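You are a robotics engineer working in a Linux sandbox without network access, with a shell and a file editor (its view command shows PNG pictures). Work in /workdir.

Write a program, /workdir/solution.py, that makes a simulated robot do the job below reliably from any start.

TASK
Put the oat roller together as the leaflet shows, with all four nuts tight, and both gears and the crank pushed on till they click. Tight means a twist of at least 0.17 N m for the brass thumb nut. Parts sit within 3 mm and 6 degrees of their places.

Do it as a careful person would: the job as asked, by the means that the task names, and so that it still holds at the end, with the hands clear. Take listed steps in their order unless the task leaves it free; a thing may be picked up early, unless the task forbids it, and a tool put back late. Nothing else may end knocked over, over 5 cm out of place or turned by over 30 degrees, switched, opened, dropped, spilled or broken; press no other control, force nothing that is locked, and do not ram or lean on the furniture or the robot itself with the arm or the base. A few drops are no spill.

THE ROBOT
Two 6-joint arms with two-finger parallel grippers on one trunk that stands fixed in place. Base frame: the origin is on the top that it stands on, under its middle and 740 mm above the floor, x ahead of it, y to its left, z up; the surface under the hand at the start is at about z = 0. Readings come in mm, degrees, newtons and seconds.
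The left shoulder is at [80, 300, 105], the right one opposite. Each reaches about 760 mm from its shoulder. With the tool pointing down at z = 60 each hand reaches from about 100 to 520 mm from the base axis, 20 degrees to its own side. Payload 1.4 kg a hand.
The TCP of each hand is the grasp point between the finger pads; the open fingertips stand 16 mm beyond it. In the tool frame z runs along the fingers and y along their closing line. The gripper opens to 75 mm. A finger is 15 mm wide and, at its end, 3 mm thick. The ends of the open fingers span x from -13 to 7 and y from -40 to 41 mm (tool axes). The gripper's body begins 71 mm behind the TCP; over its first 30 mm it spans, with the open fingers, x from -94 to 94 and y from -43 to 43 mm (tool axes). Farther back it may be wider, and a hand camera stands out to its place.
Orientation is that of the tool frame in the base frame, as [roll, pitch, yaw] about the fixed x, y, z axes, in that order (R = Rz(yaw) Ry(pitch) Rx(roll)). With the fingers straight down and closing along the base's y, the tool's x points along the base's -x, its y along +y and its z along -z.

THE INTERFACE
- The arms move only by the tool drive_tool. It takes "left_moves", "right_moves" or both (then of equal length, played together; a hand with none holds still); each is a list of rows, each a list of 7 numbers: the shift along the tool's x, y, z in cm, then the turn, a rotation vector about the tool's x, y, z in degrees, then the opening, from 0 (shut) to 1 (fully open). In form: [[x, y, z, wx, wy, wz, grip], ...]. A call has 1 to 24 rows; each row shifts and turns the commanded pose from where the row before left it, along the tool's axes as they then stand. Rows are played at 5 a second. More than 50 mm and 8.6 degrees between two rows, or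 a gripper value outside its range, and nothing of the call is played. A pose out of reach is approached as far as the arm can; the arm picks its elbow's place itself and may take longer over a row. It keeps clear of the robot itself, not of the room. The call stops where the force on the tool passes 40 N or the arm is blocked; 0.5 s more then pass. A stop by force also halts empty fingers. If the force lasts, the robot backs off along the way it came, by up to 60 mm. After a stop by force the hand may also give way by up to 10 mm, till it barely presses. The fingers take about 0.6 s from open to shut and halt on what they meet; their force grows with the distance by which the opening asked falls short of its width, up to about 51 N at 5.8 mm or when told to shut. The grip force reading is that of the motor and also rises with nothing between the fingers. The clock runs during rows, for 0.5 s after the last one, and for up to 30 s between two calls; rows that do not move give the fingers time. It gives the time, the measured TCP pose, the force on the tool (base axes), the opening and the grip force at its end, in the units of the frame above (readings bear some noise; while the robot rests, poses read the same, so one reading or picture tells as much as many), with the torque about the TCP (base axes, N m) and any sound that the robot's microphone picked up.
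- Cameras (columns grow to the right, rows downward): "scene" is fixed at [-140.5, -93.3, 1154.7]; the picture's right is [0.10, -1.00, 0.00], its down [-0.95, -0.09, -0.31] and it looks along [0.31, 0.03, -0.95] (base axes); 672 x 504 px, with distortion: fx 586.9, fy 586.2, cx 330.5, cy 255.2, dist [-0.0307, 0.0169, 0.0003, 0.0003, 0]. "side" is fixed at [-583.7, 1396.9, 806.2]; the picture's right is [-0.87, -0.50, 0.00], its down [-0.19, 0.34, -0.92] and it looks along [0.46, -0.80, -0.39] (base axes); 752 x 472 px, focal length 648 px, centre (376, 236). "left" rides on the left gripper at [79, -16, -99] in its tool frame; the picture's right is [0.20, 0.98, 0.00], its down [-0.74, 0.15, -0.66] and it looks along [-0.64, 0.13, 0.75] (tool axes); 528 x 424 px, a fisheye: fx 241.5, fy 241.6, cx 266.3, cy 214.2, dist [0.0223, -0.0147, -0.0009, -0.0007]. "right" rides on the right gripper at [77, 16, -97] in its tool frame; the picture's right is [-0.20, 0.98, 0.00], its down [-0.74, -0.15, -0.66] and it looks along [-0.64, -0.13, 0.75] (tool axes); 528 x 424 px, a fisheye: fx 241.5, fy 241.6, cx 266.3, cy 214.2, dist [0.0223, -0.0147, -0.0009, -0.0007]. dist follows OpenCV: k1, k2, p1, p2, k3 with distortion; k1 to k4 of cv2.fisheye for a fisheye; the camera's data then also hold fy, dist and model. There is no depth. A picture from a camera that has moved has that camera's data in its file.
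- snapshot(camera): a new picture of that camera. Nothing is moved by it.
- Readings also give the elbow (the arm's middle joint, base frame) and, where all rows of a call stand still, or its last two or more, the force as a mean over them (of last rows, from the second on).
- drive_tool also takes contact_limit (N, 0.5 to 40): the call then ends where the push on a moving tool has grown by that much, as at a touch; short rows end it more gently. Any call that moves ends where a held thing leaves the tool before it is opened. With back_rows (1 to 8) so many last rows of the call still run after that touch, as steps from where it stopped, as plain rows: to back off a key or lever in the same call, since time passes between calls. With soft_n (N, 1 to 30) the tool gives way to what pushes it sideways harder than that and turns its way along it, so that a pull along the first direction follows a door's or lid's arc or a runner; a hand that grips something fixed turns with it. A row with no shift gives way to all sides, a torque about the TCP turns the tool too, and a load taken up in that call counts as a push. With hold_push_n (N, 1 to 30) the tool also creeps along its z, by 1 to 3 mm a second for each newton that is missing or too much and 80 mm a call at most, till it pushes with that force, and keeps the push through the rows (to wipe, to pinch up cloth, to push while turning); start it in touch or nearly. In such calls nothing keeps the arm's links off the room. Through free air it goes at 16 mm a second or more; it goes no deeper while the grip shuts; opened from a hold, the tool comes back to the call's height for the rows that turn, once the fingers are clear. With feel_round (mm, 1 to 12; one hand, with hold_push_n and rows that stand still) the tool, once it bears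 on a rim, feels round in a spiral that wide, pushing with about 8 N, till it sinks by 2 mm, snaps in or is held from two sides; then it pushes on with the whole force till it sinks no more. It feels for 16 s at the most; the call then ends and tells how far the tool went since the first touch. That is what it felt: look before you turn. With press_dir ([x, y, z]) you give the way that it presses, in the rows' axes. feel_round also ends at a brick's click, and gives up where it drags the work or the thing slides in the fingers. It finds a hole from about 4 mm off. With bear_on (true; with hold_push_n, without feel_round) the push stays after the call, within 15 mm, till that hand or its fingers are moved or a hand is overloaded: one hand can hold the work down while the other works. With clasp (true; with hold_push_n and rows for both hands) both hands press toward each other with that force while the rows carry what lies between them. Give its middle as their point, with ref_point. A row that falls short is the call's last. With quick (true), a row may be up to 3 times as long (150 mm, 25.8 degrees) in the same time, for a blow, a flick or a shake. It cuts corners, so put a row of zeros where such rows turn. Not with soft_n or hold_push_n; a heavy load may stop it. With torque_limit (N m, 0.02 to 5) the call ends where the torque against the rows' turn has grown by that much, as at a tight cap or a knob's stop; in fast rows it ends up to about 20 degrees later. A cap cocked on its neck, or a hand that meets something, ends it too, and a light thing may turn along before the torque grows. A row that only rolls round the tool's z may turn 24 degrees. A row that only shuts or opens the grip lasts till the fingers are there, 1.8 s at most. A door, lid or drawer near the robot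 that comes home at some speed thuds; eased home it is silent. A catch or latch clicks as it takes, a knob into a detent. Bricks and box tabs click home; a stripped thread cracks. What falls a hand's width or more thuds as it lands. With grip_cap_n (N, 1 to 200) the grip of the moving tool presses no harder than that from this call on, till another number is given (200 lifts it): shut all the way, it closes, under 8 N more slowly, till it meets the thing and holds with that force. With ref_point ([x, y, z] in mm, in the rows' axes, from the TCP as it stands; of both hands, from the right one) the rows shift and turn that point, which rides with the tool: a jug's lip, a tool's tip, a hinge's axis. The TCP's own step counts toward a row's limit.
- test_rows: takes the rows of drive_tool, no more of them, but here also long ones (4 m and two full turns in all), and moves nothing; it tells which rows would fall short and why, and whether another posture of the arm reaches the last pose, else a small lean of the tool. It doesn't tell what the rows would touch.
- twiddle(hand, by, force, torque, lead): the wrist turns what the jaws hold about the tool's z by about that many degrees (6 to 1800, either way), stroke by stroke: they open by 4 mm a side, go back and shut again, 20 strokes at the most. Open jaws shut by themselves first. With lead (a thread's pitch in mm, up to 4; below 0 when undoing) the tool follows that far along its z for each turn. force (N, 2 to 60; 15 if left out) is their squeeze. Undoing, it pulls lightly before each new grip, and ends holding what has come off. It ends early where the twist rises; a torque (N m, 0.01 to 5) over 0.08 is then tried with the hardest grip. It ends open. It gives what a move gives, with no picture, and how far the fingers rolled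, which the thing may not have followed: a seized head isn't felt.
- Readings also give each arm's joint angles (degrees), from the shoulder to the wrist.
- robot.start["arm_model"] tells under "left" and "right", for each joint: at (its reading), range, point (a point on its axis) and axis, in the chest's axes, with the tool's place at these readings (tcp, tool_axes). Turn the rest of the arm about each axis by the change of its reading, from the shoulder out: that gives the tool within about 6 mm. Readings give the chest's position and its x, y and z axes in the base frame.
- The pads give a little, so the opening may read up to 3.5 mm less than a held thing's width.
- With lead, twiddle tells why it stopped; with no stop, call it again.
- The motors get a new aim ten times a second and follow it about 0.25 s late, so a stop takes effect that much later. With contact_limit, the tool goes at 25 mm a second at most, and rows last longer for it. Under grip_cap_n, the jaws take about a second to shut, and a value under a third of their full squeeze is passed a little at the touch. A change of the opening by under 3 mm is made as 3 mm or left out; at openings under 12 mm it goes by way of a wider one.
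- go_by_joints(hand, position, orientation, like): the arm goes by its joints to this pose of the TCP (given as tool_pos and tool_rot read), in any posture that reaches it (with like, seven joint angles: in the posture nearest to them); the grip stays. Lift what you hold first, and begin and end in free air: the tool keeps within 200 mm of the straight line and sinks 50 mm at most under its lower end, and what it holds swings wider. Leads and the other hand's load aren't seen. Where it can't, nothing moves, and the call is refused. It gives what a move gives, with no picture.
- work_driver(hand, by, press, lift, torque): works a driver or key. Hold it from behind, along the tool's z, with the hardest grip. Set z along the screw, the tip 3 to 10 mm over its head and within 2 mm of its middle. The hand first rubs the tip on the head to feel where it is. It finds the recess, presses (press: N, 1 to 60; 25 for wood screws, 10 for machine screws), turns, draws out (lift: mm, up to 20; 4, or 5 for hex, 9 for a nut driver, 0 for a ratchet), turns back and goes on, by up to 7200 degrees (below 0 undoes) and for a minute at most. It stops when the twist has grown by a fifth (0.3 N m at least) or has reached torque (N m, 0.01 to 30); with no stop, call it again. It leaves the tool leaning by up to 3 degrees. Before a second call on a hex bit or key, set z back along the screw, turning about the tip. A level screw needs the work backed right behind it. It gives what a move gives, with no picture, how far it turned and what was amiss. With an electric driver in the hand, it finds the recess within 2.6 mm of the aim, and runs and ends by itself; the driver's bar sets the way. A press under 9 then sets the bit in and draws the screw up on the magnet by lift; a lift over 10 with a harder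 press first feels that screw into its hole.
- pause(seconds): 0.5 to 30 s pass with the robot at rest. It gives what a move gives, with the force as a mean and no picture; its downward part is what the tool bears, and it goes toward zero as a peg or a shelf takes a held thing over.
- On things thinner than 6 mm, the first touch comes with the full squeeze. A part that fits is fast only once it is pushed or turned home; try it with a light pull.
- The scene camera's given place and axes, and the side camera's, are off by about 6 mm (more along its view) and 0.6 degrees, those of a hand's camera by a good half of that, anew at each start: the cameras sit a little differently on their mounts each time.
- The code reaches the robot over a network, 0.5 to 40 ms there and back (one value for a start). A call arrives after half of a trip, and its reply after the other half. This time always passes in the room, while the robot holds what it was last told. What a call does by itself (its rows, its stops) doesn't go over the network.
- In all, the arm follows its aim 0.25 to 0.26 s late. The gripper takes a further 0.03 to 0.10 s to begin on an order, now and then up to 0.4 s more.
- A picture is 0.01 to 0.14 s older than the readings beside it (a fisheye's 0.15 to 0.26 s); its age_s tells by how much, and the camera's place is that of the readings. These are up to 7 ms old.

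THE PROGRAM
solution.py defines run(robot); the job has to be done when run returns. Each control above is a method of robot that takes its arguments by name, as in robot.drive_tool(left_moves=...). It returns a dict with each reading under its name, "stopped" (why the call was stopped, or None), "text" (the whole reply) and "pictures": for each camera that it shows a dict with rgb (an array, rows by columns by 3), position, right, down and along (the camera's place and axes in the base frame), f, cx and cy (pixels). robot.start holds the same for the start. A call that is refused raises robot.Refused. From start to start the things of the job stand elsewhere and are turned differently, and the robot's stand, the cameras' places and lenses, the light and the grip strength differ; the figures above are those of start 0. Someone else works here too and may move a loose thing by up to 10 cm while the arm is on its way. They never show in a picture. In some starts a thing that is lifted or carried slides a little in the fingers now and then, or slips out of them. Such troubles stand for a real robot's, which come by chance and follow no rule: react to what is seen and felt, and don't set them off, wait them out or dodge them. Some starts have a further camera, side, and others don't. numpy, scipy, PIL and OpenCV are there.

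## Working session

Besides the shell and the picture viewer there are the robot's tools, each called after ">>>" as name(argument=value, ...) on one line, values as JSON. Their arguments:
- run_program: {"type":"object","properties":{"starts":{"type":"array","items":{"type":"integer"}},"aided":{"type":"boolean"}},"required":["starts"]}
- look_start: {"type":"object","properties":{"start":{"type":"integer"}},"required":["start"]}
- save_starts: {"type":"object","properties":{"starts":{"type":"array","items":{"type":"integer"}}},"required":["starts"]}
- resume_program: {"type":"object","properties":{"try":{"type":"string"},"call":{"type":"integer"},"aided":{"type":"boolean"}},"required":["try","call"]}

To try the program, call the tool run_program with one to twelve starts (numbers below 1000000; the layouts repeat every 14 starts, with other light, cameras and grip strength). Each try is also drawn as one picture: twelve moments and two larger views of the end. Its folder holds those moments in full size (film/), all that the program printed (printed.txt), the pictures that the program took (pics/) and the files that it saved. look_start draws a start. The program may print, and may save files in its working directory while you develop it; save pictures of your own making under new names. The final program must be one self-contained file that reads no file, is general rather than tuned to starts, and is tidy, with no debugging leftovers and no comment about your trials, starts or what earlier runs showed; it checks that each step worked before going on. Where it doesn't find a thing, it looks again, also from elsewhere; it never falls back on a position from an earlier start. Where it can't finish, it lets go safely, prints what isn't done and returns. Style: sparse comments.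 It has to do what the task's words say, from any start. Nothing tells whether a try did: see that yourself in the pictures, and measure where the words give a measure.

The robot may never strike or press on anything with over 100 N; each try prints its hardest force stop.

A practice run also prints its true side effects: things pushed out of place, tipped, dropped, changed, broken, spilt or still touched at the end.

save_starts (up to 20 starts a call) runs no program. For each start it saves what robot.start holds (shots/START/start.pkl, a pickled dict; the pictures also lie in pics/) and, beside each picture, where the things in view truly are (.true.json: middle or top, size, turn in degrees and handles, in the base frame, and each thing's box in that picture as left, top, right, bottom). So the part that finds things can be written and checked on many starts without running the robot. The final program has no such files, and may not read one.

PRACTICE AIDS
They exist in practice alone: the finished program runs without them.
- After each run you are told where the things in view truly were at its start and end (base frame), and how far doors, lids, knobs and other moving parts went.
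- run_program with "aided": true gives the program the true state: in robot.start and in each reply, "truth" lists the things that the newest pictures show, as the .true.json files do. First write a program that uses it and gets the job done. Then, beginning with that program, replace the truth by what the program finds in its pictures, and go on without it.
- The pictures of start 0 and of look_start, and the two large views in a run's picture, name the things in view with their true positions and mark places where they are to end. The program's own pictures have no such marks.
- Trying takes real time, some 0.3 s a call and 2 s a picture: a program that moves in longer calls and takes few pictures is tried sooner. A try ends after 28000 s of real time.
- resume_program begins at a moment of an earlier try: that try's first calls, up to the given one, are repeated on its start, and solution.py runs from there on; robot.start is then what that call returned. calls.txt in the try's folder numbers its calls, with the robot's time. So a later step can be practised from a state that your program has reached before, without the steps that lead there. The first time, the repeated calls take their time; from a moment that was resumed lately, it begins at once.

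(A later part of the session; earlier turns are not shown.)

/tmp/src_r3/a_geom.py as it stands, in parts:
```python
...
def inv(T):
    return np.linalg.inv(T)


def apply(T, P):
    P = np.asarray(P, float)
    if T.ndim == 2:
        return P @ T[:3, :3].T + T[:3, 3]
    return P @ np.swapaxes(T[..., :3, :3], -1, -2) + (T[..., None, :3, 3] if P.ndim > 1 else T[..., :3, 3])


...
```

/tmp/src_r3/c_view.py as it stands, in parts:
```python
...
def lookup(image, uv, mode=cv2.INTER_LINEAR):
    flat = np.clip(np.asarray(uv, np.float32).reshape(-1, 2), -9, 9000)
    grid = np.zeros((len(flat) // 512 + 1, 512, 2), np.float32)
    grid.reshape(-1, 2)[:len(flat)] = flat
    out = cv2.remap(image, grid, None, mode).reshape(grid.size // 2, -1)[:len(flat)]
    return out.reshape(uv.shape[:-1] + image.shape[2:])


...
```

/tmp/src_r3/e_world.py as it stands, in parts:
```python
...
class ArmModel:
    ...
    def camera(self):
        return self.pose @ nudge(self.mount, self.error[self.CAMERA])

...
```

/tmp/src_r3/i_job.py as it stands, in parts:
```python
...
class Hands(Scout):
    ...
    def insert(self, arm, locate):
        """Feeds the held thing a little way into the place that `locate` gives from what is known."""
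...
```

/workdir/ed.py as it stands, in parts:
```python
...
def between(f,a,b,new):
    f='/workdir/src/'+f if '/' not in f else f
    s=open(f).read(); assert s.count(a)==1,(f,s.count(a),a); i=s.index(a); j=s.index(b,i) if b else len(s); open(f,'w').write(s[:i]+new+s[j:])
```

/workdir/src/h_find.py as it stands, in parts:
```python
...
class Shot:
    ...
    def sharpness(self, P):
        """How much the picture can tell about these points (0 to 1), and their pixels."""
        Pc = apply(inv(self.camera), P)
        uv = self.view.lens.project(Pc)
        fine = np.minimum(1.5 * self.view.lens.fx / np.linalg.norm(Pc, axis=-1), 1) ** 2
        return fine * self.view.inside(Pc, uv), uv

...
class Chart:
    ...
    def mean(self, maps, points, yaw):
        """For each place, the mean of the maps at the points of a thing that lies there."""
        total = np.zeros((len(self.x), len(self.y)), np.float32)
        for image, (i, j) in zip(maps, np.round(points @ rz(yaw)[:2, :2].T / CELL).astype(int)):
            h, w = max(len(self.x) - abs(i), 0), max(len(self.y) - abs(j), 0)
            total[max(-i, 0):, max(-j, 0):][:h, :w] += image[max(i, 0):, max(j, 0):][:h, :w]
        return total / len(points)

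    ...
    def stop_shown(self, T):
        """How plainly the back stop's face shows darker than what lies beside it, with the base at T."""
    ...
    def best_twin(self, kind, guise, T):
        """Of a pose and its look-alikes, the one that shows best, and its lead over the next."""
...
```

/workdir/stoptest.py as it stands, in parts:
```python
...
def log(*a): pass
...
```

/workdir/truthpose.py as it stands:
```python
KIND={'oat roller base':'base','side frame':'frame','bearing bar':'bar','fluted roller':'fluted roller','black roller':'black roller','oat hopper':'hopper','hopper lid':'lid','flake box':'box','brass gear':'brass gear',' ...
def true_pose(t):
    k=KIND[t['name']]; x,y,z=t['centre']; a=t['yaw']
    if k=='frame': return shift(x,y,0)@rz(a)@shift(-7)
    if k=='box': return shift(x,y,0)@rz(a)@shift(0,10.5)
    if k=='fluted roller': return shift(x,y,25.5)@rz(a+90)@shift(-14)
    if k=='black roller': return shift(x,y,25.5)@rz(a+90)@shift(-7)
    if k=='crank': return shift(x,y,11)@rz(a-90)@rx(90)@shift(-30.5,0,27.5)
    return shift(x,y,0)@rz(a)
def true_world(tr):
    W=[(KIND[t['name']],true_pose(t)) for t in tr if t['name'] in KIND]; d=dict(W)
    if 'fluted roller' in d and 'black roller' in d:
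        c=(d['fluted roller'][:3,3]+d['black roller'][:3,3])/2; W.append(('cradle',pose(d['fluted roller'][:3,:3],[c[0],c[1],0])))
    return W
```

View /tmp/m.png

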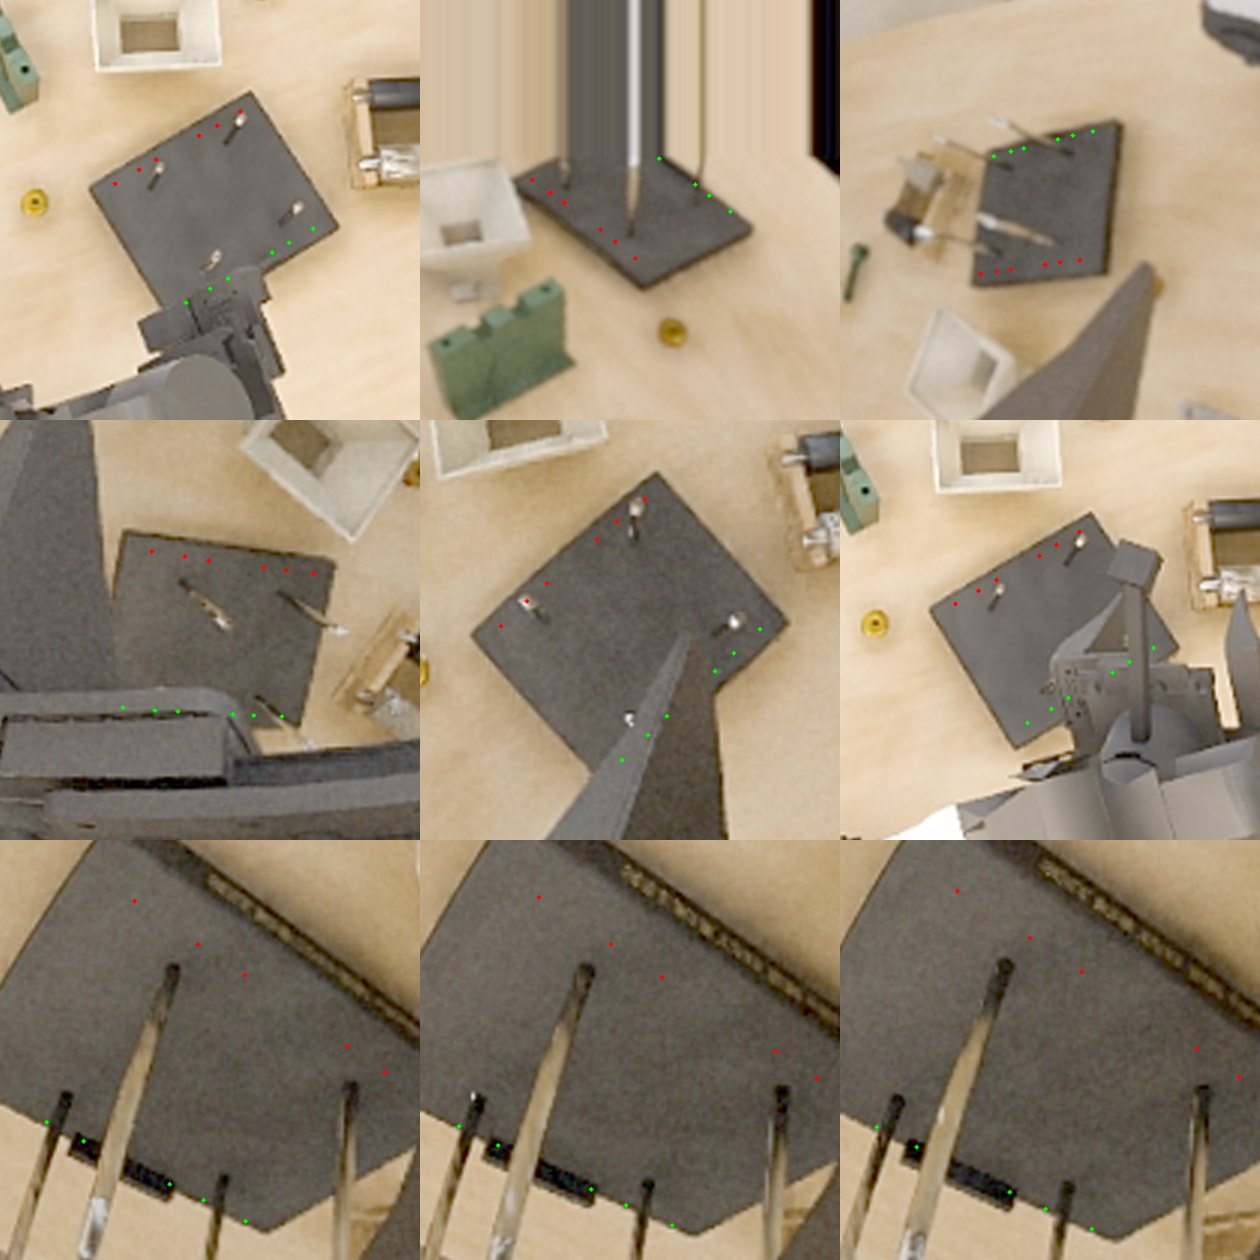

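```bash
cd /workdir; python3 - <<'EOF'
import sys
sys.path.insert(0,'/workdir')
from ed import *
between('h_find.py', "    def stop_shown(self, T):", "    def best_twin(", '''    def stop_shown(self, T):
        """How plainly the back stop's face shows as a dark strip, with the base at T; below zero if it does not."""
        total = 0.0
        for shot in self.shots:
            y = 59.5 if apply(inv(T), shot.camera[:3, 3])[1] < 62 else 66
            rows = [(y, 18.8), (y, 21.5), (y, 24.5), (y, 27.5), (y, 30), (46, 18.8)]
            (seen, face), (also, beside) = (shot.sharpness(apply(T, [[(x, *row) for x in xs] for row in rows]))
                                            for xs in (range(-22, 23, 4), (-58, -50, -42, -34, 34, 42, 50, 58)))
            if np.mean(seen > 0) > 0.85 and np.mean(also > 0) > 0.85:
                a, b = (np.median(np.log(lookup(shot.view.soft, uv).mean(-1) + 6), 1) for uv in (face, beside))
                darker, pixels = (b - a)[:-1].max() - max(b[-1] - a[-1], 0), np.linalg.norm(face[0] - face[4], axis=1).mean()
                total += np.clip(darker - 0.12, -0.08, 0.3) * min(pixels / 4, 1) ** 2
        return total

''')
EOF
export OMP_NUM_THREADS=1 OPENBLAS_NUM_THREADS=1; (python3 stoptest.py runs/026_* > /tmp/a.txt 2>&1 &  python3 stoptest.py runs/025_* > /tmp/b.txt 2>&1; wait); cat /tmp/a.txt /tmp/b.txt | sed 's| [0-9]*[slr] 0.00/0.00||g' | cut -c1-700; python3 mont.py 026_start79 3 1.6 339 344 346 348 454 459 crop=380,230,680,560; ls runs/026_start79/ov | sort -n | awk -F. '$1>330 && $1<470' | tr '\n' ' '
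```

```text
runs/026_start58 004s 0.02/0.00 007l 0.04/-0.04 025l 0.26/-0.01 028l 0.26/-0.08 029s 0.02/0.00 033r 0.30/0.00 036r 0.30/0.00 047r -0.04/0.00 067s 0.03/0.00 071r 0.30/0.00 073r 0.30/0.00 077r 0.30/0.00 086s 0.02/0.00 088r 0.30/-0.02 091r 0.30/-0.03
runs/026_start62 004s 0.00/-0.00 007l 0.00/-0.01 009l 0.01/-0.04 013r 0.00/-0.02 018r 0.00/0.01 019s 0.00/-0.00 022r 0.00/-0.08 024r 0.00/-0.07 034r 0.00/-0.02 040r 0.00/-0.05 041s 0.00/-0.00 064s 0.00/-0.00 066r 0.00/-0.08 069r 0.00/-0.08
runs/026_start68 004s 0.04/-0.01 007l 0.05/-0.04 013r 0.03/0.00 018r 0.11/-0.02 019s 0.04/-0.01 022r 0.00/-0.08 024r 0.00/-0.08 030r 0.00/-0.08 042s 0.04/-0.01 060l 0.00/-0.08 066l 0.00/-0.08 067s 0.04/-0.01 069l 0.30/-0.08 072l 0.30/-0.06
runs/026_start79 004s 0.00/-0.00 007l 0.09/-0.02 009l 0.10/0.00 013r 0.00/-0.00 018r 0.11/-0.01 019s 0.01/-0.00 041s 0.00/-0.00 044r 0.00/-0.08 046r 0.00/-0.07
runs/025_start44 004s 0.01/-0.00 007l 0.09/-0.04 009l 0.09/-0.04 025l 0.28/-0.07 028l 0.26/-0.08 029s 0.01/-0.00 033r 0.30/0.00 036r 0.30/0.00 041r 0.30/0.00 050s 0.01/-0.00 053r -0.06/0.00 070s 0.01/-0.00 074l 0.20/-0.08 076l 0.30/0.00 083l 0.30/0.00 092s 0.01/-0.00
runs/025_start45 004s 0.02/-0.01 007l 0.15/-0.03 016r 0.00/-0.01 021r 0.00/-0.01 025l 0.15/-0.03 035s 0.01/-0.01 038r 0.30/0.00 040r 0.30/0.00 045r 0.30/0.00 054s 0.02/-0.01 075s 0.01/-0.01 094s 0.01/-0.01 096r 0.30/-0.08 098r 0.30/0.00
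runs/025_start65 004s 0.01/-0.00 007l 0.12/-0.04 009l 0.11/0.00 013r 0.00/-0.01 018r 0.11/-0.01 019s 0.01/-0.00 043s 0.01/-0.00 046r 0.00/-0.08 048r 0.00/-0.06
runs/025_start69 004s 0.00/-0.00 007l 0.10/-0.03 016r -0.00/-0.03 021r -0.04/-0.04 022s 0.00/-0.00 029s 0.00/-0.00 030s 0.00/-0.00 032l 0.00/-0.08 041s 0.00/-0.00 042s 0.00/-0.00 067s 0.00/-0.00 071r 0.00/-0.08 073r 0.00/-0.08
none 339
none 348
none 454
none 459
334.jpg 336.jpg 342.jpg 344.jpg 346.jpg 352.jpg 354.jpg 389.jpg 394.jpg 396.jpg 400.jpg 402.jpg 404.jpg 415.jpg 418.jpg 445.jpg 450.jpg 452.jpg 456.jpg 458.jpg 460.jpg [ WARN:0@0.010] global loadsave.cpp:275 findDecoder imread_('runs/026_start79/ov/339.jpg'): can't open/read file: check file path/integrity
[ WARN:0@0.024] global loadsave.cpp:275 findDecoder imread_('runs/026_start79/ov/348.jpg'): can't open/read file: check file path/integrity
[ WARN:0@0.024] global loadsave.cpp:275 findDecoder imread_('runs/026_start79/ov/454.jpg'): can't open/read file: check file path/integrity
[ WARN:0@0.024] global loadsave.cpp:275 findDecoder imread_('runs/026_start79/ov/459.jpg'): can't open/read file: check file path/integrity
```

```bash
cd /workdir; ls; wc -l src/*.py; cat mk.sh
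```

```text
ba1.pkl
ba1.py
ba2.pkl
ba2.py
ba_lib.py
col.py
dev.py
dims.py
e.py
e_far.py
e_roll.py
ed.py
exp_lib.py
fd.py
fing.py
fit1.py
fs.py
kin1.py
kin2.py
kin3.py
layouts.pkl
lg.sh
lib0.py
m1.py
m2.py
m3.py
m4.py
mall.sh
mem.py
mem1.py
mem2.py
mk.sh
mkx.sh
mock.py
mont.py
more
ov.py
ov2.py
pics
plot.py
rep.sh
runs
seatpaths.pkl
shots
solution.py
src
st2.py
start0
stoptest.py
sv.py
t1.py
t2.py
t3.py
t4.py
tr.py
truthpose.py
v
vw.py
   235 src/a_geom.py
   149 src/b_shape.py
    67 src/c_view.py
   133 src/d_parts.py
   446 src/e_world.py
   265 src/g_plan.py
   322 src/h_find.py
   145 src/h_marm.py
   144 src/i_a_scout.py
   346 src/i_job.py
   207 src/j_move.py
   269 src/k_haul.py
   383 src/l_job.py
    95 src/z_dev.py
  3206 total
cat src/*.py truthpose.py ${1:-e.py} > solution.py
```

```bash
cd /workdir; cat src/d_parts.py; cat src/h_find.py
```

```text
# ---------------------------------------------------------------- the kit
# Kit frame: origin under the middle of the base, x along the rollers toward the gears, y toward the back stop.

PLATE, FRAME_TOP, BAR_TOP, STUD_TOP, SHAFT_Z = 20.0, 102.0, 112.0, 124.0, 96.5
STUD_X, STUD_Y, ROLLER_Y = 39.0, 42.0, 16.0
STUDS = [(a * STUD_X, b * STUD_Y) for a in (-1, 1) for b in (-1, 1)]
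CRADLE_SEATS = ((-30, 25.5), (30, 25.5))


def add_walls(s, lo, hi, wall, paint):
    def ring(x, y, z):
        return [(-x, -y, z), (x, -y, z), (x, y, z), (-x, y, z)]
    loops = [(ring(x, y, z), ring(x - wall, y - wall, z)) for x, y, z in (lo, hi)]
    for k in range(4):
        s.loft(*[[out[k - 1], out[k], inner[k], inner[k - 1]] for out, inner in loops], paint)


def add_roller(s, kind, at=(0, 0)):
    fluted = kind == 'fluted roller'
    s.rod(0, -30, 30, 15.5, 'steel' if fluted else 'dark', at).rod(0, -46, -30, 4.9, 'steel', at)
    s.rod(0, 30, 72 if fluted else 48, 4.9, 'steel', at)
    if not fluted:
        s.rod(0, 48, 58.5, 4, 'steel', at)


@lru_cache(None)
def shape_of(kind, stock=()):
    s = Shape(1.5 if kind in ('nut', 'white gear', 'brass gear') else 2.5)
    if kind == 'base':
        s.box((-85, 85), (-72, 72), (4, 18.8), 'dark').box((-26, 26), (59.5, 66), (18.8, 30), 'dark')
        for at in STUDS:
            s.rod(2, 18.8, STUD_TOP, 2.9, 'steel', at)
    elif kind == 'frame':
        s.box((-7.9, 7.9), (-54, 54), (0, 71.5), 'green').box((7.9, 22), (-54, 54), (0, 6), 'green')
        s.prism(0, -7.9, 7.9, [(-10.5, 71.5), (10.5, 71.5), (10.5, 80), (8.5, 82), (-8.5, 82), (-10.5, 80)], 'green')
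        s.loft(*[[(x, -46, 6), (x, 46, 6), (x, 3, 58), (x, -3, 58)] for x in (7.9, 10.6)], 'green', False)
        for a in (-1, 1):
            s.prism(0, -7.9, 7.9, [(a * 21.5, 71.5), (a * 54, 71.5), (a * 54, 82), (a * 23.5, 82), (a * 21.5, 80)], 'green')
            s.hole(2, 82, 3.9, (0, a * STUD_Y))
    elif kind == 'bar':
        s.box((-8, 8), (-54, 54), (0, 9.8), 'steel').rod(2, 9.8, 21, 2.3, 'steel')
        s.hole(2, 9.8, 3.8, (0, -STUD_Y)).hole(2, 9.8, 3.8, (0, STUD_Y))
    elif kind == 'nut':
        s.rod(2, 4, 15, 11.75, 'brass').hole(2, 15, 3.1)
    elif kind == 'white gear':
        s.rod(2, 0, 12, 17.6, 'white').hole(2, 12, 3.8).hole(2, 0, 3.8)
    elif kind == 'brass gear':
        s.rod(2, 0, 12, 14.2, 'brass').hole(2, 12, 5).hole(2, 0, 5)
    elif kind in ROLLERS:
        add_roller(s, kind)
    elif kind == 'crank':
        s.rod(0, 0, 17, 10.8, 'green').hole(0, 0, 5).box((11.2, 17), (-6.5, 6.5), (-55, 0), 'green')
        s.rod(0, 11.2, 17, 6.5, 'green', (0, -55)).rod(0, 21, 58, 11, 'wood', (0, -55), rims=(False, False))
        s.rod(0, 58, 61, 11, 'wood', (0, -55), 8, rims=(False, True))
    elif kind == 'hopper':
        levels = [(30, 20.6, 0), (30, 20.6, 26), (54, 46, 66), (54, 46, 76)]
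        for lo, hi in zip(levels, levels[1:]):
            add_walls(s, lo, hi, 3, 'white')
        for a in (-1, 1):
            s.box((a * 30, a * 47), (-20, 20), (0, 4.5), 'white').hole(2, 4.5, 3.6, (a * STUD_X, 0))
    elif kind == 'lid':
        s.box((-56, 56), (-48, 48), (6, 10.8), 'red').box((-49, 49), (-41, 41), (0, 6), 'red').rod(2, 15, 33, 12.5, 'red')
    elif kind == 'box':
        add_walls(s, (29, 58.4, 0), (29, 58.4, 40), 4.4, 'wood')
        s.box((-25, 25), (-55, 55), (0, 4), 'wood').rod(1, -77.5, -62.5, 9.4, 'red', (22, 0))
        s.rod(1, -62.5, -58.4, 5.5, 'red', (22, 0))
    elif kind == 'cradle':
        s.box((-50, 50), (-48, 48), (0, 4), 'wood')
        for x in ((-44, -34), (34, 44)):
            s.box(x, (-48, 48), (4, 20.5), 'wood')
            for y in ((-48, -37.4), (-22.6, 22.6), (37.4, 48)):
                s.box(x, y, (20.5, 29.5), 'wood')
        for roller, at in zip(stock, CRADLE_SEATS):
            add_roller(s, roller, at)
    elif kind == 'leaflet':
        s.step = 12
        s.prism(1, -213, 213, [(0, 0), (263, 152), (0, 152)], 'steel')
    return s.done()


GEARS = ('white gear', 'brass gear')
ROLLERS = ('fluted roller', 'black roller')
ROUND, CLICKING = ('nut', *GEARS), (*GEARS, 'crank')
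COUNT = {'base': 1, 'leaflet': 1, 'lid': 1, 'hopper': 1, 'frame': 2, 'cradle': 1, 'fluted roller': 1, 'black roller': 1,
         'box': 1, 'crank': 1, 'bar': 2, 'white gear': 1, 'brass gear': 1, 'nut': 4}
WEIGHT = {'frame': 4.0, 'bar': 1.3, 'fluted roller': 3.5, 'black roller': 3.5, 'hopper': 0.8, 'lid': 0.8,
          'box': 0.6, 'crank': 0.6}


# ---------------------------------------------------------------- the hand (tool frame)

FINGER = [(15.4, 5.5, -5, 0, 3.1, 3.1), (0, 5.7, -18.4, 0, 5.4, 5), (-30.6, 6.5, -46, 2, 14.5, 4), (-60, 6.1, -80, 3.6, 28, 15)]
FINGER_BULK = [(16, 7, -7, 0, 3.2, 3.2), (0, 7, -21, 0, 5.8, 5.8), (-31, 7.5, -49, 0, 15, 12), (-71, 8, -94, 0, 32, 30)]


def camera_mount(sign):
    R = np.array([[-sign * 0.2029, -0.7385, -0.6430], [0.9792, -sign * 0.1531, -sign * 0.1331], [0, -0.6566, 0.7542]])
    u, _, vt = np.linalg.svd(R)
    return pose(u @ vt, (79.0, sign * 16.4, -99.5))


def add_fingers(s, sections, opening):
    for side in (-1, 1):
        loops = [[(x, side * (opening / 2 + y), z) for x, y in ((front, inner), (front, outer), (back, rear), (back, inner))]
                 for z, front, back, inner, outer, rear in sections]
        for a, b in zip(loops, loops[1:]):
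            s.loft(a, b, 'dark', False)
            s.marks += [s._along(p, q) for p, q in zip(a, b)]
        s.marks += [s._along(loops[0][k], loops[0][k - 1]) for k in range(4)]
    s.lines = s.marks[:1]


@lru_cache(64)
def finger_shape(opening):
    s = Shape(1.5)
    add_fingers(s, FINGER, opening)
    return s.done()


@lru_cache(256)
def hand_shape(opening, sign=None):
    """The room that the hand takes; with sign, that arm's camera is included."""
    s = Shape(12)
    add_fingers(s, FINGER_BULK, opening)
    half = max(45, opening / 2 + 32)
    s.box((-94, 8), (-half, half), (-84, -62), 'dark').box((-88, 0), (-48, 48), (-100, -84), 'dark')
    s.rod(2, -200, -100, 33, 'dark', (-44, 0))
    if sign:
        y = sign * 16.4
        s.box((60, 99), (y - 17, y + 17), (-120, -82), 'dark').box((-20, 70), sorted((-sign * 8, y + sign * 7)), (-124, -96), 'dark')
    return s.done()


# ---------------------------------------------------------------- finding things

# Brightness, red over green and green over blue (logarithms, against the table), and how busy the picture is there.
TONES = np.array([
    [(0.0, 0.0, 0.0, 0.14), (0.08, 0.025, 0.047, 0.11)], [(-1.06, -0.05, -0.1, 0.3), (0.39, 0.11, 0.18, 0.2)],
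    [(-0.79, -0.15, 0.14, 0.38), (0.37, 0.14, 0.13, 0.1)], [(-0.73, 0.48, 0.28, 0.36), (0.28, 0.24, 0.27, 0.16)],
    [(-0.25, 0.12, 0.42, 0.44), (0.24, 0.08, 0.42, 0.06)], [(-0.01, -0.07, -0.1, 0.39), (0.2, 0.06, 0.11, 0.07)],
    [(-0.15, -0.05, -0.08, 0.41), (0.23, 0.08, 0.13, 0.07)], [(-0.28, 0.12, 0.23, 0.42), (0.27, 0.08, 0.21, 0.08)]], np.float32)
LEVELS = np.array([0, 12, 21, 38, 58, 79, 130, 200, 263])
CELL = 5
TWO_WAYS = ('base', 'frame', 'cradle', 'box')
EVERYWHERE = ((-300, -1050), (1100, 1050))


class Shot:
    """A picture kept for searching, with the robot masked out."""

    def __init__(self, world, eye, pic):
        self.world, self.eye, self.q, self.view = world, eye, eye.q, View(pic)
        lens, I = self.view.lens, inv(eye.camera)
        rays = lens.rays(np.mgrid[1.5:lens.h:4, 1.5:lens.w:4][::-1].transpose(1, 2, 0))
        balls = [FIXED_BALLS, np.c_[FOOT_PLATES[::3], np.full(len(FOOT_PLATES[::3]), 10)]]
        balls += [np.column_stack(arm_balls(h, h.q, h is not eye)) + [0, 0, 0, 6 if h.settled else 18] for h in world.hands]
        balls = np.vstack(balls)
        C = apply(I, balls[:, :3])
        far = np.linalg.norm(C, axis=1)
        seen = far > balls[:, 3] + (70 if eye in world.hands else 0)
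        limit = np.sqrt(far ** 2 - np.minimum(balls[:, 3], far) ** 2)[seen]
        self.robot = np.array([(row @ C[seen].T > limit).any(-1) for row in rays])
        self.view.free = self.full_size(~self.robot)
        if eye in world.hands:
            M = inv(eye.pose) @ eye.camera
            self.robot |= hand_shape(round(eye.opening)).hides(M[:3, 3], apply(M, 400 * rays.reshape(-1, 3)), 2).reshape(rays.shape[:2])
        self.robot |= rays[..., 2] < 0.47

    def full_size(self, mask):
        return cv2.resize(mask.astype(np.uint8), self.view.rgb.shape[1::-1], interpolation=cv2.INTER_NEAREST)

    def refresh(self):
        """Takes up the latest camera estimate, and masks the things that are known."""
        self.camera = self.eye.camera_at(self.q)
        self.view.free = self.full_size(~self.robot)
        for thing in self.world.known:
            self.cover(thing)

    def cover(self, thing):
        for corners in thing.shape.corners:
            P = corners if len(corners) > 8 else (corners + np.linspace(0, 0.5, 5)[:, None, None, None] * (corners[:, None] - corners))
            P = apply(inv(self.camera) @ thing.pose, P.reshape(-1, 3))
            P = P[unit(P)[:, 2] > 0.2]
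            if len(P):
                cv2.fillConvexPoly(self.view.free, cv2.convexHull(np.round(self.view.lens.project(P)).astype(np.int32)), 0)

    def sharpness(self, P):
        """How much the picture can tell about these points (0 to 1), and their pixels."""
        Pc = apply(inv(self.camera), P)
        uv = self.view.lens.project(Pc)
        fine = np.minimum(1.5 * self.view.lens.fx / np.linalg.norm(Pc, axis=-1), 1) ** 2
        return fine * self.view.inside(Pc, uv), uv

    @cached_property
    def paints(self):
        """How well each pixel agrees with each paint (0 to 1)."""
        corners = np.array([t.middle[:2] for t in self.world.known] + [(-60, 0), (200, 0), (60, 200), (60, -200)])
        table = np.c_[self.world.rng.dirichlet(np.full(len(corners), 0.2), 3000) @ corners, np.zeros(3000)]
        weight, uv = self.sharpness(table)
        tone = np.log(self.view.soft + 6) @ np.array([[0.5, 1, 0], [0.5, -1, 1], [0, 0, -1]], np.float32)
        if np.count_nonzero(weight) < 30:
            return None
        plain = np.median(lookup(tone, uv[weight > 0]), 0)
        tone -= plain
        busy = cv2.GaussianBlur(np.linalg.norm(self.view.field(0), axis=2), (0, 0), 3)
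        light, red, yellow = tone.transpose(2, 0, 1)
        bare = np.float32((busy < 0.25) & (light > -0.75) & (yellow > -0.08 - 0.3 * np.minimum(light, 0)) & (red < 0.1 - 0.12 * light))
        local = cv2.GaussianBlur(bare[..., None] * tone, (0, 0), 16) / (cv2.GaussianBlur(bare, (0, 0), 16)[..., None] + 0.03)
        tone = np.dstack([tone - local, busy])
        odds = np.dstack([np.prod(1 + ((tone - mean) / sd) ** 2 / 5, 2) ** -1.5 / np.sqrt(sd.prod()) for mean, sd in TONES])
        return np.uint8(255 * odds / odds.max(2, keepdims=True))


class Guise:
    """One way in which a kind of thing can lie, with sample points (x, y, level, paint) of how it looks from above."""

    def __init__(self, kind, rest=np.eye(4), stock=()):
        self.shape, self.stock = shape_of(kind, stock), stock
        rest = shift(*-apply(rest, self.shape.middle)[:2]) @ rest
        self.rest = shift(z=max(-apply(rest, self.shape.hull)[:, 2].min(), 0)) @ rest
        P, paint = self.shape.skin
        top = np.random.default_rng(0).permutation(len(P))[:1500]
        top = top[~self.shape.hides(apply(inv(self.rest), (0, 0, 5000)), P[top], -0.4)]
        P, paint = apply(self.rest, P[top]), paint[top]
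        level = np.abs(P[:, 2:] - LEVELS).argmin(1)
        near = np.flatnonzero(np.abs(P[:, 2] - LEVELS[level]) < 8)
        shares = np.sqrt(np.bincount(paint[near]))
        near = np.concatenate([near[paint[near] == k][:int(60 * share / shares.sum())] for k, share in enumerate(shares)])
        self.inner, self.level, self.paint = P[near, :2], level[near], paint[near]
        eye = apply(inv(self.rest), (0, 0, 5000))
        P = self.shape.edges(eye)
        P, D = (x[~self.shape.hides(eye, P)] for x in (apply(self.rest, P), self.shape.along @ self.rest[:3, :3].T))
        level = np.abs(P[:, 2:] - LEVELS).argmin(1)
        near = np.random.default_rng(0).permutation(np.flatnonzero((np.abs(P[:, 2] - LEVELS[level]) < 8) & (np.abs(D[:, 2]) < 0.1)))[:70]
        self.edge, self.edge_level, self.edge_way = P[near, :2], level[near], np.arctan2(D[near, 0], -D[near, 1])
        flat = apply(self.rest, self.shape.hull)[:, :2]
        sides, ways = ConvexHull(flat).equations, unit(rz(np.arange(-30, 330, 30.0))[:, :2, 0] * np.ptp(flat, axis=0))
        reach = ((11 - sides[:, 2]) / np.maximum(ways @ sides[:, :2].T, 1e-6)).min(1)
        self.outer = (ways * reach[:, None]).reshape(4, 3, 2)
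        self.outer_level = level[cKDTree(P[:, :2]).query(self.outer)[1]]
        self.radius = np.linalg.norm(flat, axis=1).max()
        upright = self.rest[2, 2] > 0.99
        span = 1 if kind in ROUND and upright else 180 if upright and kind in ('base', 'bar', 'hopper', 'lid') else 360
        self.yaws = np.linspace(0, span, int(span / np.clip(520 / self.radius, 5, 15)) or 1, endpoint=False)


@lru_cache(None)
def guises(kind):
    if kind == 'cradle':
        return [Guise(kind, stock=stock) for stock in (ROLLERS, ROLLERS[::-1])]
    return [Guise(kind, rx(a)) for a in (90, -90)] if kind == 'crank' else [Guise(kind)]


class Chart:
    """The paints seen at each place and height over a part of the table, pooled over some shots."""

    def __init__(self, world, shots, area):
        self.world = world
        for shot in shots:
            shot.refresh()
        self.shots = [shot for shot in shots if shot.paints is not None]
        self.x, self.y = (np.arange(lo, hi, CELL, np.float32) for lo, hi in zip(*area))
        self.paints = np.zeros((len(LEVELS), len(PAINTS), len(self.x), len(self.y)), np.float32)
        self.edges = np.zeros((len(LEVELS), len(self.x), len(self.y)), np.complex64)
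        for paints, edges, z in zip(self.paints, self.edges, LEVELS):
            P = np.dstack([*np.meshgrid(self.x, self.y, indexing='ij'), np.full(edges.shape, z, np.float32)])
            total = np.full(edges.shape, 0.04, np.float32)
            for shot in self.shots:
                weight, uv = map(np.float32, shot.sharpness(P))
                for k in (0, 4):
                    paints[k:k + 4] += cv2.remap(shot.paints[..., k:k + 4], uv, None, cv2.INTER_LINEAR).transpose(2, 0, 1) * weight
                field = cv2.remap(shot.view.field(1.8), uv, None, cv2.INTER_LINEAR).view(np.complex64)[..., 0]
                across = np.sqrt(field).conj()
                across = sum((across * d).real * k for d, k in zip(np.gradient(uv.view(np.complex64)[..., 0]), (1, 1j)))
                edges += across ** 2 / (np.abs(across) ** 2 + 1e-9) * np.abs(field) * weight
                total += weight
            paints /= 255 * total
            edges /= total

    def mean(self, maps, points, yaw):
        """For each place, the mean of the maps at the points of a thing that lies there."""
        total = np.zeros((len(self.x), len(self.y)), np.float32)
        for image, (i, j) in zip(maps, np.round(points @ rz(yaw)[:2, :2].T / CELL).astype(int)):
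            h, w = max(len(self.x) - abs(i), 0), max(len(self.y) - abs(j), 0)
            total[max(-i, 0):, max(-j, 0):][:h, :w] += image[max(i, 0):, max(j, 0):][:h, :w]
        return total / len(points)

    def fits(self, guise):
        """For each yaw and place: how well the thing's paints show with bare table on all four sides, and its edges as well."""
        @lru_cache(30)
        def across(level, sector):
            return np.ascontiguousarray((self.edges[level] * np.complex64(np.exp(-2j * np.pi * sector / 12))).real)

        P = self.paints
        around = np.maximum(P[:, 0], 0.7 * P[:, -1]) * (1 - 0.7 * P[:, np.bincount(guise.paint).argmax()])
        around += 0.5 * np.maximum(1 - 2 * P.max(1), 0) + 0.05
        around = np.maximum(around, around[0])
        inner = [P[level, paint] for level, paint in zip(guise.level, guise.paint)]
        sides = [([around[level] for level in levels], points) for levels, points in zip(guise.outer_level, guise.outer)]
        colours, scores = np.zeros((2, len(guise.yaws), len(self.x), len(self.y)), np.uint8)
        for k, yaw in enumerate(guise.yaws):
            colour = self.mean(inner, guise.inner, yaw) * np.prod([self.mean(*side, yaw) for side in sides], 0) ** 0.25
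            sectors = np.round((guise.edge_way + np.radians(yaw)) * 12 / np.pi).astype(int) % 12
            edges = self.mean(map(across, guise.edge_level, sectors), guise.edge, yaw) + 0.1
            colours[k], scores[k] = np.clip([200 * colour, 400 * colour * edges], 0, 255)
        return colours, scores

    def candidates(self, guise, count, hints):
        """Likely poses, the hinted ones among them, each with its colour score."""
        x, y = self.x[:, None], self.y
        colours, scores = self.fits(guise)
        if guise.shape is shape_of('leaflet', ()):
            for layer, facing in zip(scores, np.radians(guise.yaws)):
                layer *= x * np.cos(facing) + y * np.sin(facing) > 250
        else:
            scores *= (np.hypot(x - 60, np.abs(y) - 300) < 880) & (x > -250)
        best, found = scores.max(0), []
        for T in hints:
            flat = T @ inv(guise.rest)
            i, j = np.abs(self.x - flat[0, 3]).argmin(), np.abs(self.y - flat[1, 3]).argmin()
            if flat[2, 2] > 0.99:
                found.append((colours[:, max(i - 1, 0):i + 2, max(j - 1, 0):j + 2].max() / 200, T))
        for thing in self.world.known:
            for x, y, z, r in np.c_[apply(thing.pose, thing.shape.balls[:, :3]), thing.shape.balls[:, 3]]:
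                cv2.circle(best, (int((y - self.y[0]) / CELL), int((x - self.x[0]) / CELL)), int(r / CELL), 0, -1)
        for _ in range(count):
            i, j = np.unravel_index(best.argmax(), best.shape)
            if best[i, j] < 20:
                break
            cv2.circle(best, (int(j), int(i)), int(guise.radius / CELL) + 1, 0, -1)
            n = int(guise.radius / CELL / 3)
            i, j = max(i - n, 0), max(j - n, 0)
            near = scores[:, i:i + 2 * n + 1, j:j + 2 * n + 1]
            by_yaw = near.max((1, 2))
            peaks = (by_yaw >= np.roll(by_yaw, 1)) & (by_yaw >= np.roll(by_yaw, -1)) & (by_yaw > 0.75 * by_yaw.max())
            for k in sorted(np.flatnonzero(peaks), key=by_yaw.__getitem__, reverse=True)[:4]:
                a, b = np.unravel_index(near[k].argmax(), near[k].shape)
                found.append((colours[k, i + a, j + b] / 200, shift(self.x[i + a], self.y[j + b]) @ rz(guise.yaws[k]) @ guise.rest))
        return found

    def tracks(self, shape, T, count):
        """A shape's edges in the shots that show it best, each with a weight."""
        worth = np.array([shot.sharpness(apply(T, shape.point[::8]))[0].mean() for shot in self.shots])
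        found = [(Track(self.shots[k].view, shape, inv(self.shots[k].camera) @ T, []), worth[k]) for k in np.argsort(-worth)[:count]]
        return [(track, weight) for track, weight in found if len(track.shown) > 15]

    def edge_fit(self, guise, T):
        """Slides and turns a pose onto the edges seen: (score, pose)."""
        score, free = 0.0, np.eye(6)[:, 2:5] * [0.1 * (len(guise.yaws) > 1), *[2.5 + guise.radius / 16] * 2]
        for scale in (1, 0.4):
            flat, tracks = pose(T[:3, :3].T, guise.shape.middle), self.tracks(guise.shape, T, 4)
            if not tracks:
                return 0.0, T
            parts = [(track.view, *track.slide(90, self.world.rng), weight) for track, weight in tracks]
            score, g = search([(view, uv, angle * weight, J @ adjoint(flat) @ free * scale) for view, uv, angle, J, weight in parts],
                              self.world.rng, 400, 2)
            T = nudge(T @ flat, free * scale @ g) @ inv(flat)
            if score < 0.15:
                break
        return score, T

    def match(self, shape, T, only=None):
        """The share of a shape's edges (or of `only` some) that the shots show just where they belong."""
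        slack = adjoint(shift(*shape.middle)) @ np.diag(spread(0.3, 1.2) ** 2) @ adjoint(shift(*shape.middle)).T
        hits, total = 0.0, 0.03
        for track, weight in self.tracks(shape, T, 6):
            track.measure(track.Z, 3)
            change = np.zeros(6)
            for blur in (1.3, 0.9, 0.7, 0.6):
                H, b = track.normal_equations(change, blur)
                change = np.linalg.solve(H + inv(slack), b)
            share = track.share * (1 if only is None else only[track.shown])
            weight *= min(share.sum() / 12, 1)
            hits, total = hits + weight * np.minimum(track.hit * 1.6, 1) @ share / (share.sum() + 1e-6), total + weight
        return hits / total

    def crowded(self, guise, T):
        P = apply(T, guise.shape.skin[0][::5])
        near = [t for t in self.world.known if np.linalg.norm(t.middle - P.mean(0)) < t.shape.radius + guise.shape.radius]
        return any(np.mean(t.shape.depth(apply(inv(t.pose), P)).min(1) < 0.5) > 0.12 for t in near)

    def take(self, thing, guise, T):
        self.world.put_on_table(thing, T, 2, 2)
        for kind, at in zip(guise.stock, CRADLE_SEATS):
            self.world.put(self.world.of(kind)[0], T @ shift(0, *at), None, spread((0.01, 0.3, 1.5), (3, 2, 0.3)))
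        for shot, member in product(self.shots, [thing, *self.world.of(*guise.stock)]):
            shot.cover(member)

    def lead(self, first, second):
        """By how much one (guise, pose) shows better than another, judged by the edges that they do not share."""
        points = [apply(T, guise.shape.edges(apply(inv(T), T[:3, 3] + (0, 0, 900)))) for guise, T in (first, second)]
        a, b = (self.match(guise.shape, T, cKDTree(others).query(own)[0] > 2.5)
                for (guise, T), own, others in zip((first, second), points, points[::-1]))
        return a - b

    def stop_shown(self, T):
        """How plainly the back stop's face shows as a dark strip, with the base at T; below zero if it does not."""
        total = 0.0
        for shot in self.shots:
            y = 59.5 if apply(inv(T), shot.camera[:3, 3])[1] < 62 else 66
            rows = [(y, 18.8), (y, 21.5), (y, 24.5), (y, 27.5), (y, 30), (46, 18.8)]
            (seen, face), (also, beside) = (shot.sharpness(apply(T, [[(x, *row) for x in xs] for row in rows]))
                                            for xs in (range(-22, 23, 4), (-58, -50, -42, -34, 34, 42, 50, 58)))
            if np.mean(seen > 0) > 0.85 and np.mean(also > 0) > 0.85:
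                a, b = (np.median(np.log(lookup(shot.view.soft, uv).mean(-1) + 6), 1) for uv in (face, beside))
                darker, pixels = (b - a)[:-1].max() - max(b[-1] - a[-1], 0), np.linalg.norm(face[0] - face[4], axis=1).mean()
                total += np.clip(darker - 0.12, -0.08, 0.3) * min(pixels / 4, 1) ** 2
        return total

    def best_twin(self, kind, guise, T):
        """Of a pose and its look-alikes, the one that shows best, and its lead over the next."""
        about = T @ inv(guise.rest) @ shift(-7 * (kind == 'frame'))
        turned = about @ rz(180) @ inv(about) @ T
        if kind == 'base':
            leads = self.stop_shown(T) - self.stop_shown(turned)
        else:
            turned = self.edge_fit(guise, turned)[1]
            leads = self.lead((guise, T), (guise, turned))
        T = turned if leads < 0 else T
        if guise.stock:
            guise = max(guises(kind), key=lambda g: self.stock_fit(g, T))
        return guise, T, abs(leads)

    def stock_fit(self, guise, T):
        """How much brighter the fluted roller's place is than the black one's."""
        light = {kind: np.zeros(2) for kind in ROLLERS}
        for shot, (kind, at) in product(self.shots, zip(guise.stock, CRADLE_SEATS)):
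            weight, uv = shot.sharpness(apply(T @ shift(0, *at), [(x, 0, 8) for x in range(-20, 21, 4)]))
            light[kind] += weight @ np.log(lookup(shot.view.soft, uv).mean(1) + 6), weight.sum() + 1e-6
        return np.divide(*light['fluted roller']) - np.divide(*light['black roller'])

    def ranked(self, kind, count, hints):
        found = []
        for guise in guises(kind):
            for colour, T in self.candidates(guise, count, hints):
                edges, T = self.edge_fit(guise, T)
                match = self.match(guise.shape, T) if edges > 0.12 else 0
                if match > 0.5:
                    found.append((0.4 * colour + edges + 0.6 * match, guise, T))
                self.tried(kind, colour, edges, match, T)  #D
        return sorted(found, key=lambda f: -f[0])

    def find(self, things, least):
        """Places those of the lost things that show clearly, large ones first."""
        for kind in COUNT:
            wanted = [t for t in things if t.kind == kind and t.lost and not (kind in ROLLERS and self.world.of('cradle')[0].lost)]
            hints = [t.pose for t in wanted if t.pose[:2, 3].any()]
            for score, guise, T in self.ranked(kind, len(wanted) + 4 + 4 * (kind == 'brass gear'), hints) if wanted else []:
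                if wanted and score > least and not self.crowded(guise, T):
                    thing = wanted.pop()
                    if kind in TWO_WAYS:
                        guise, T, thing.sure = self.best_twin(kind, guise, T)
                    self.take(thing, guise, T)
```

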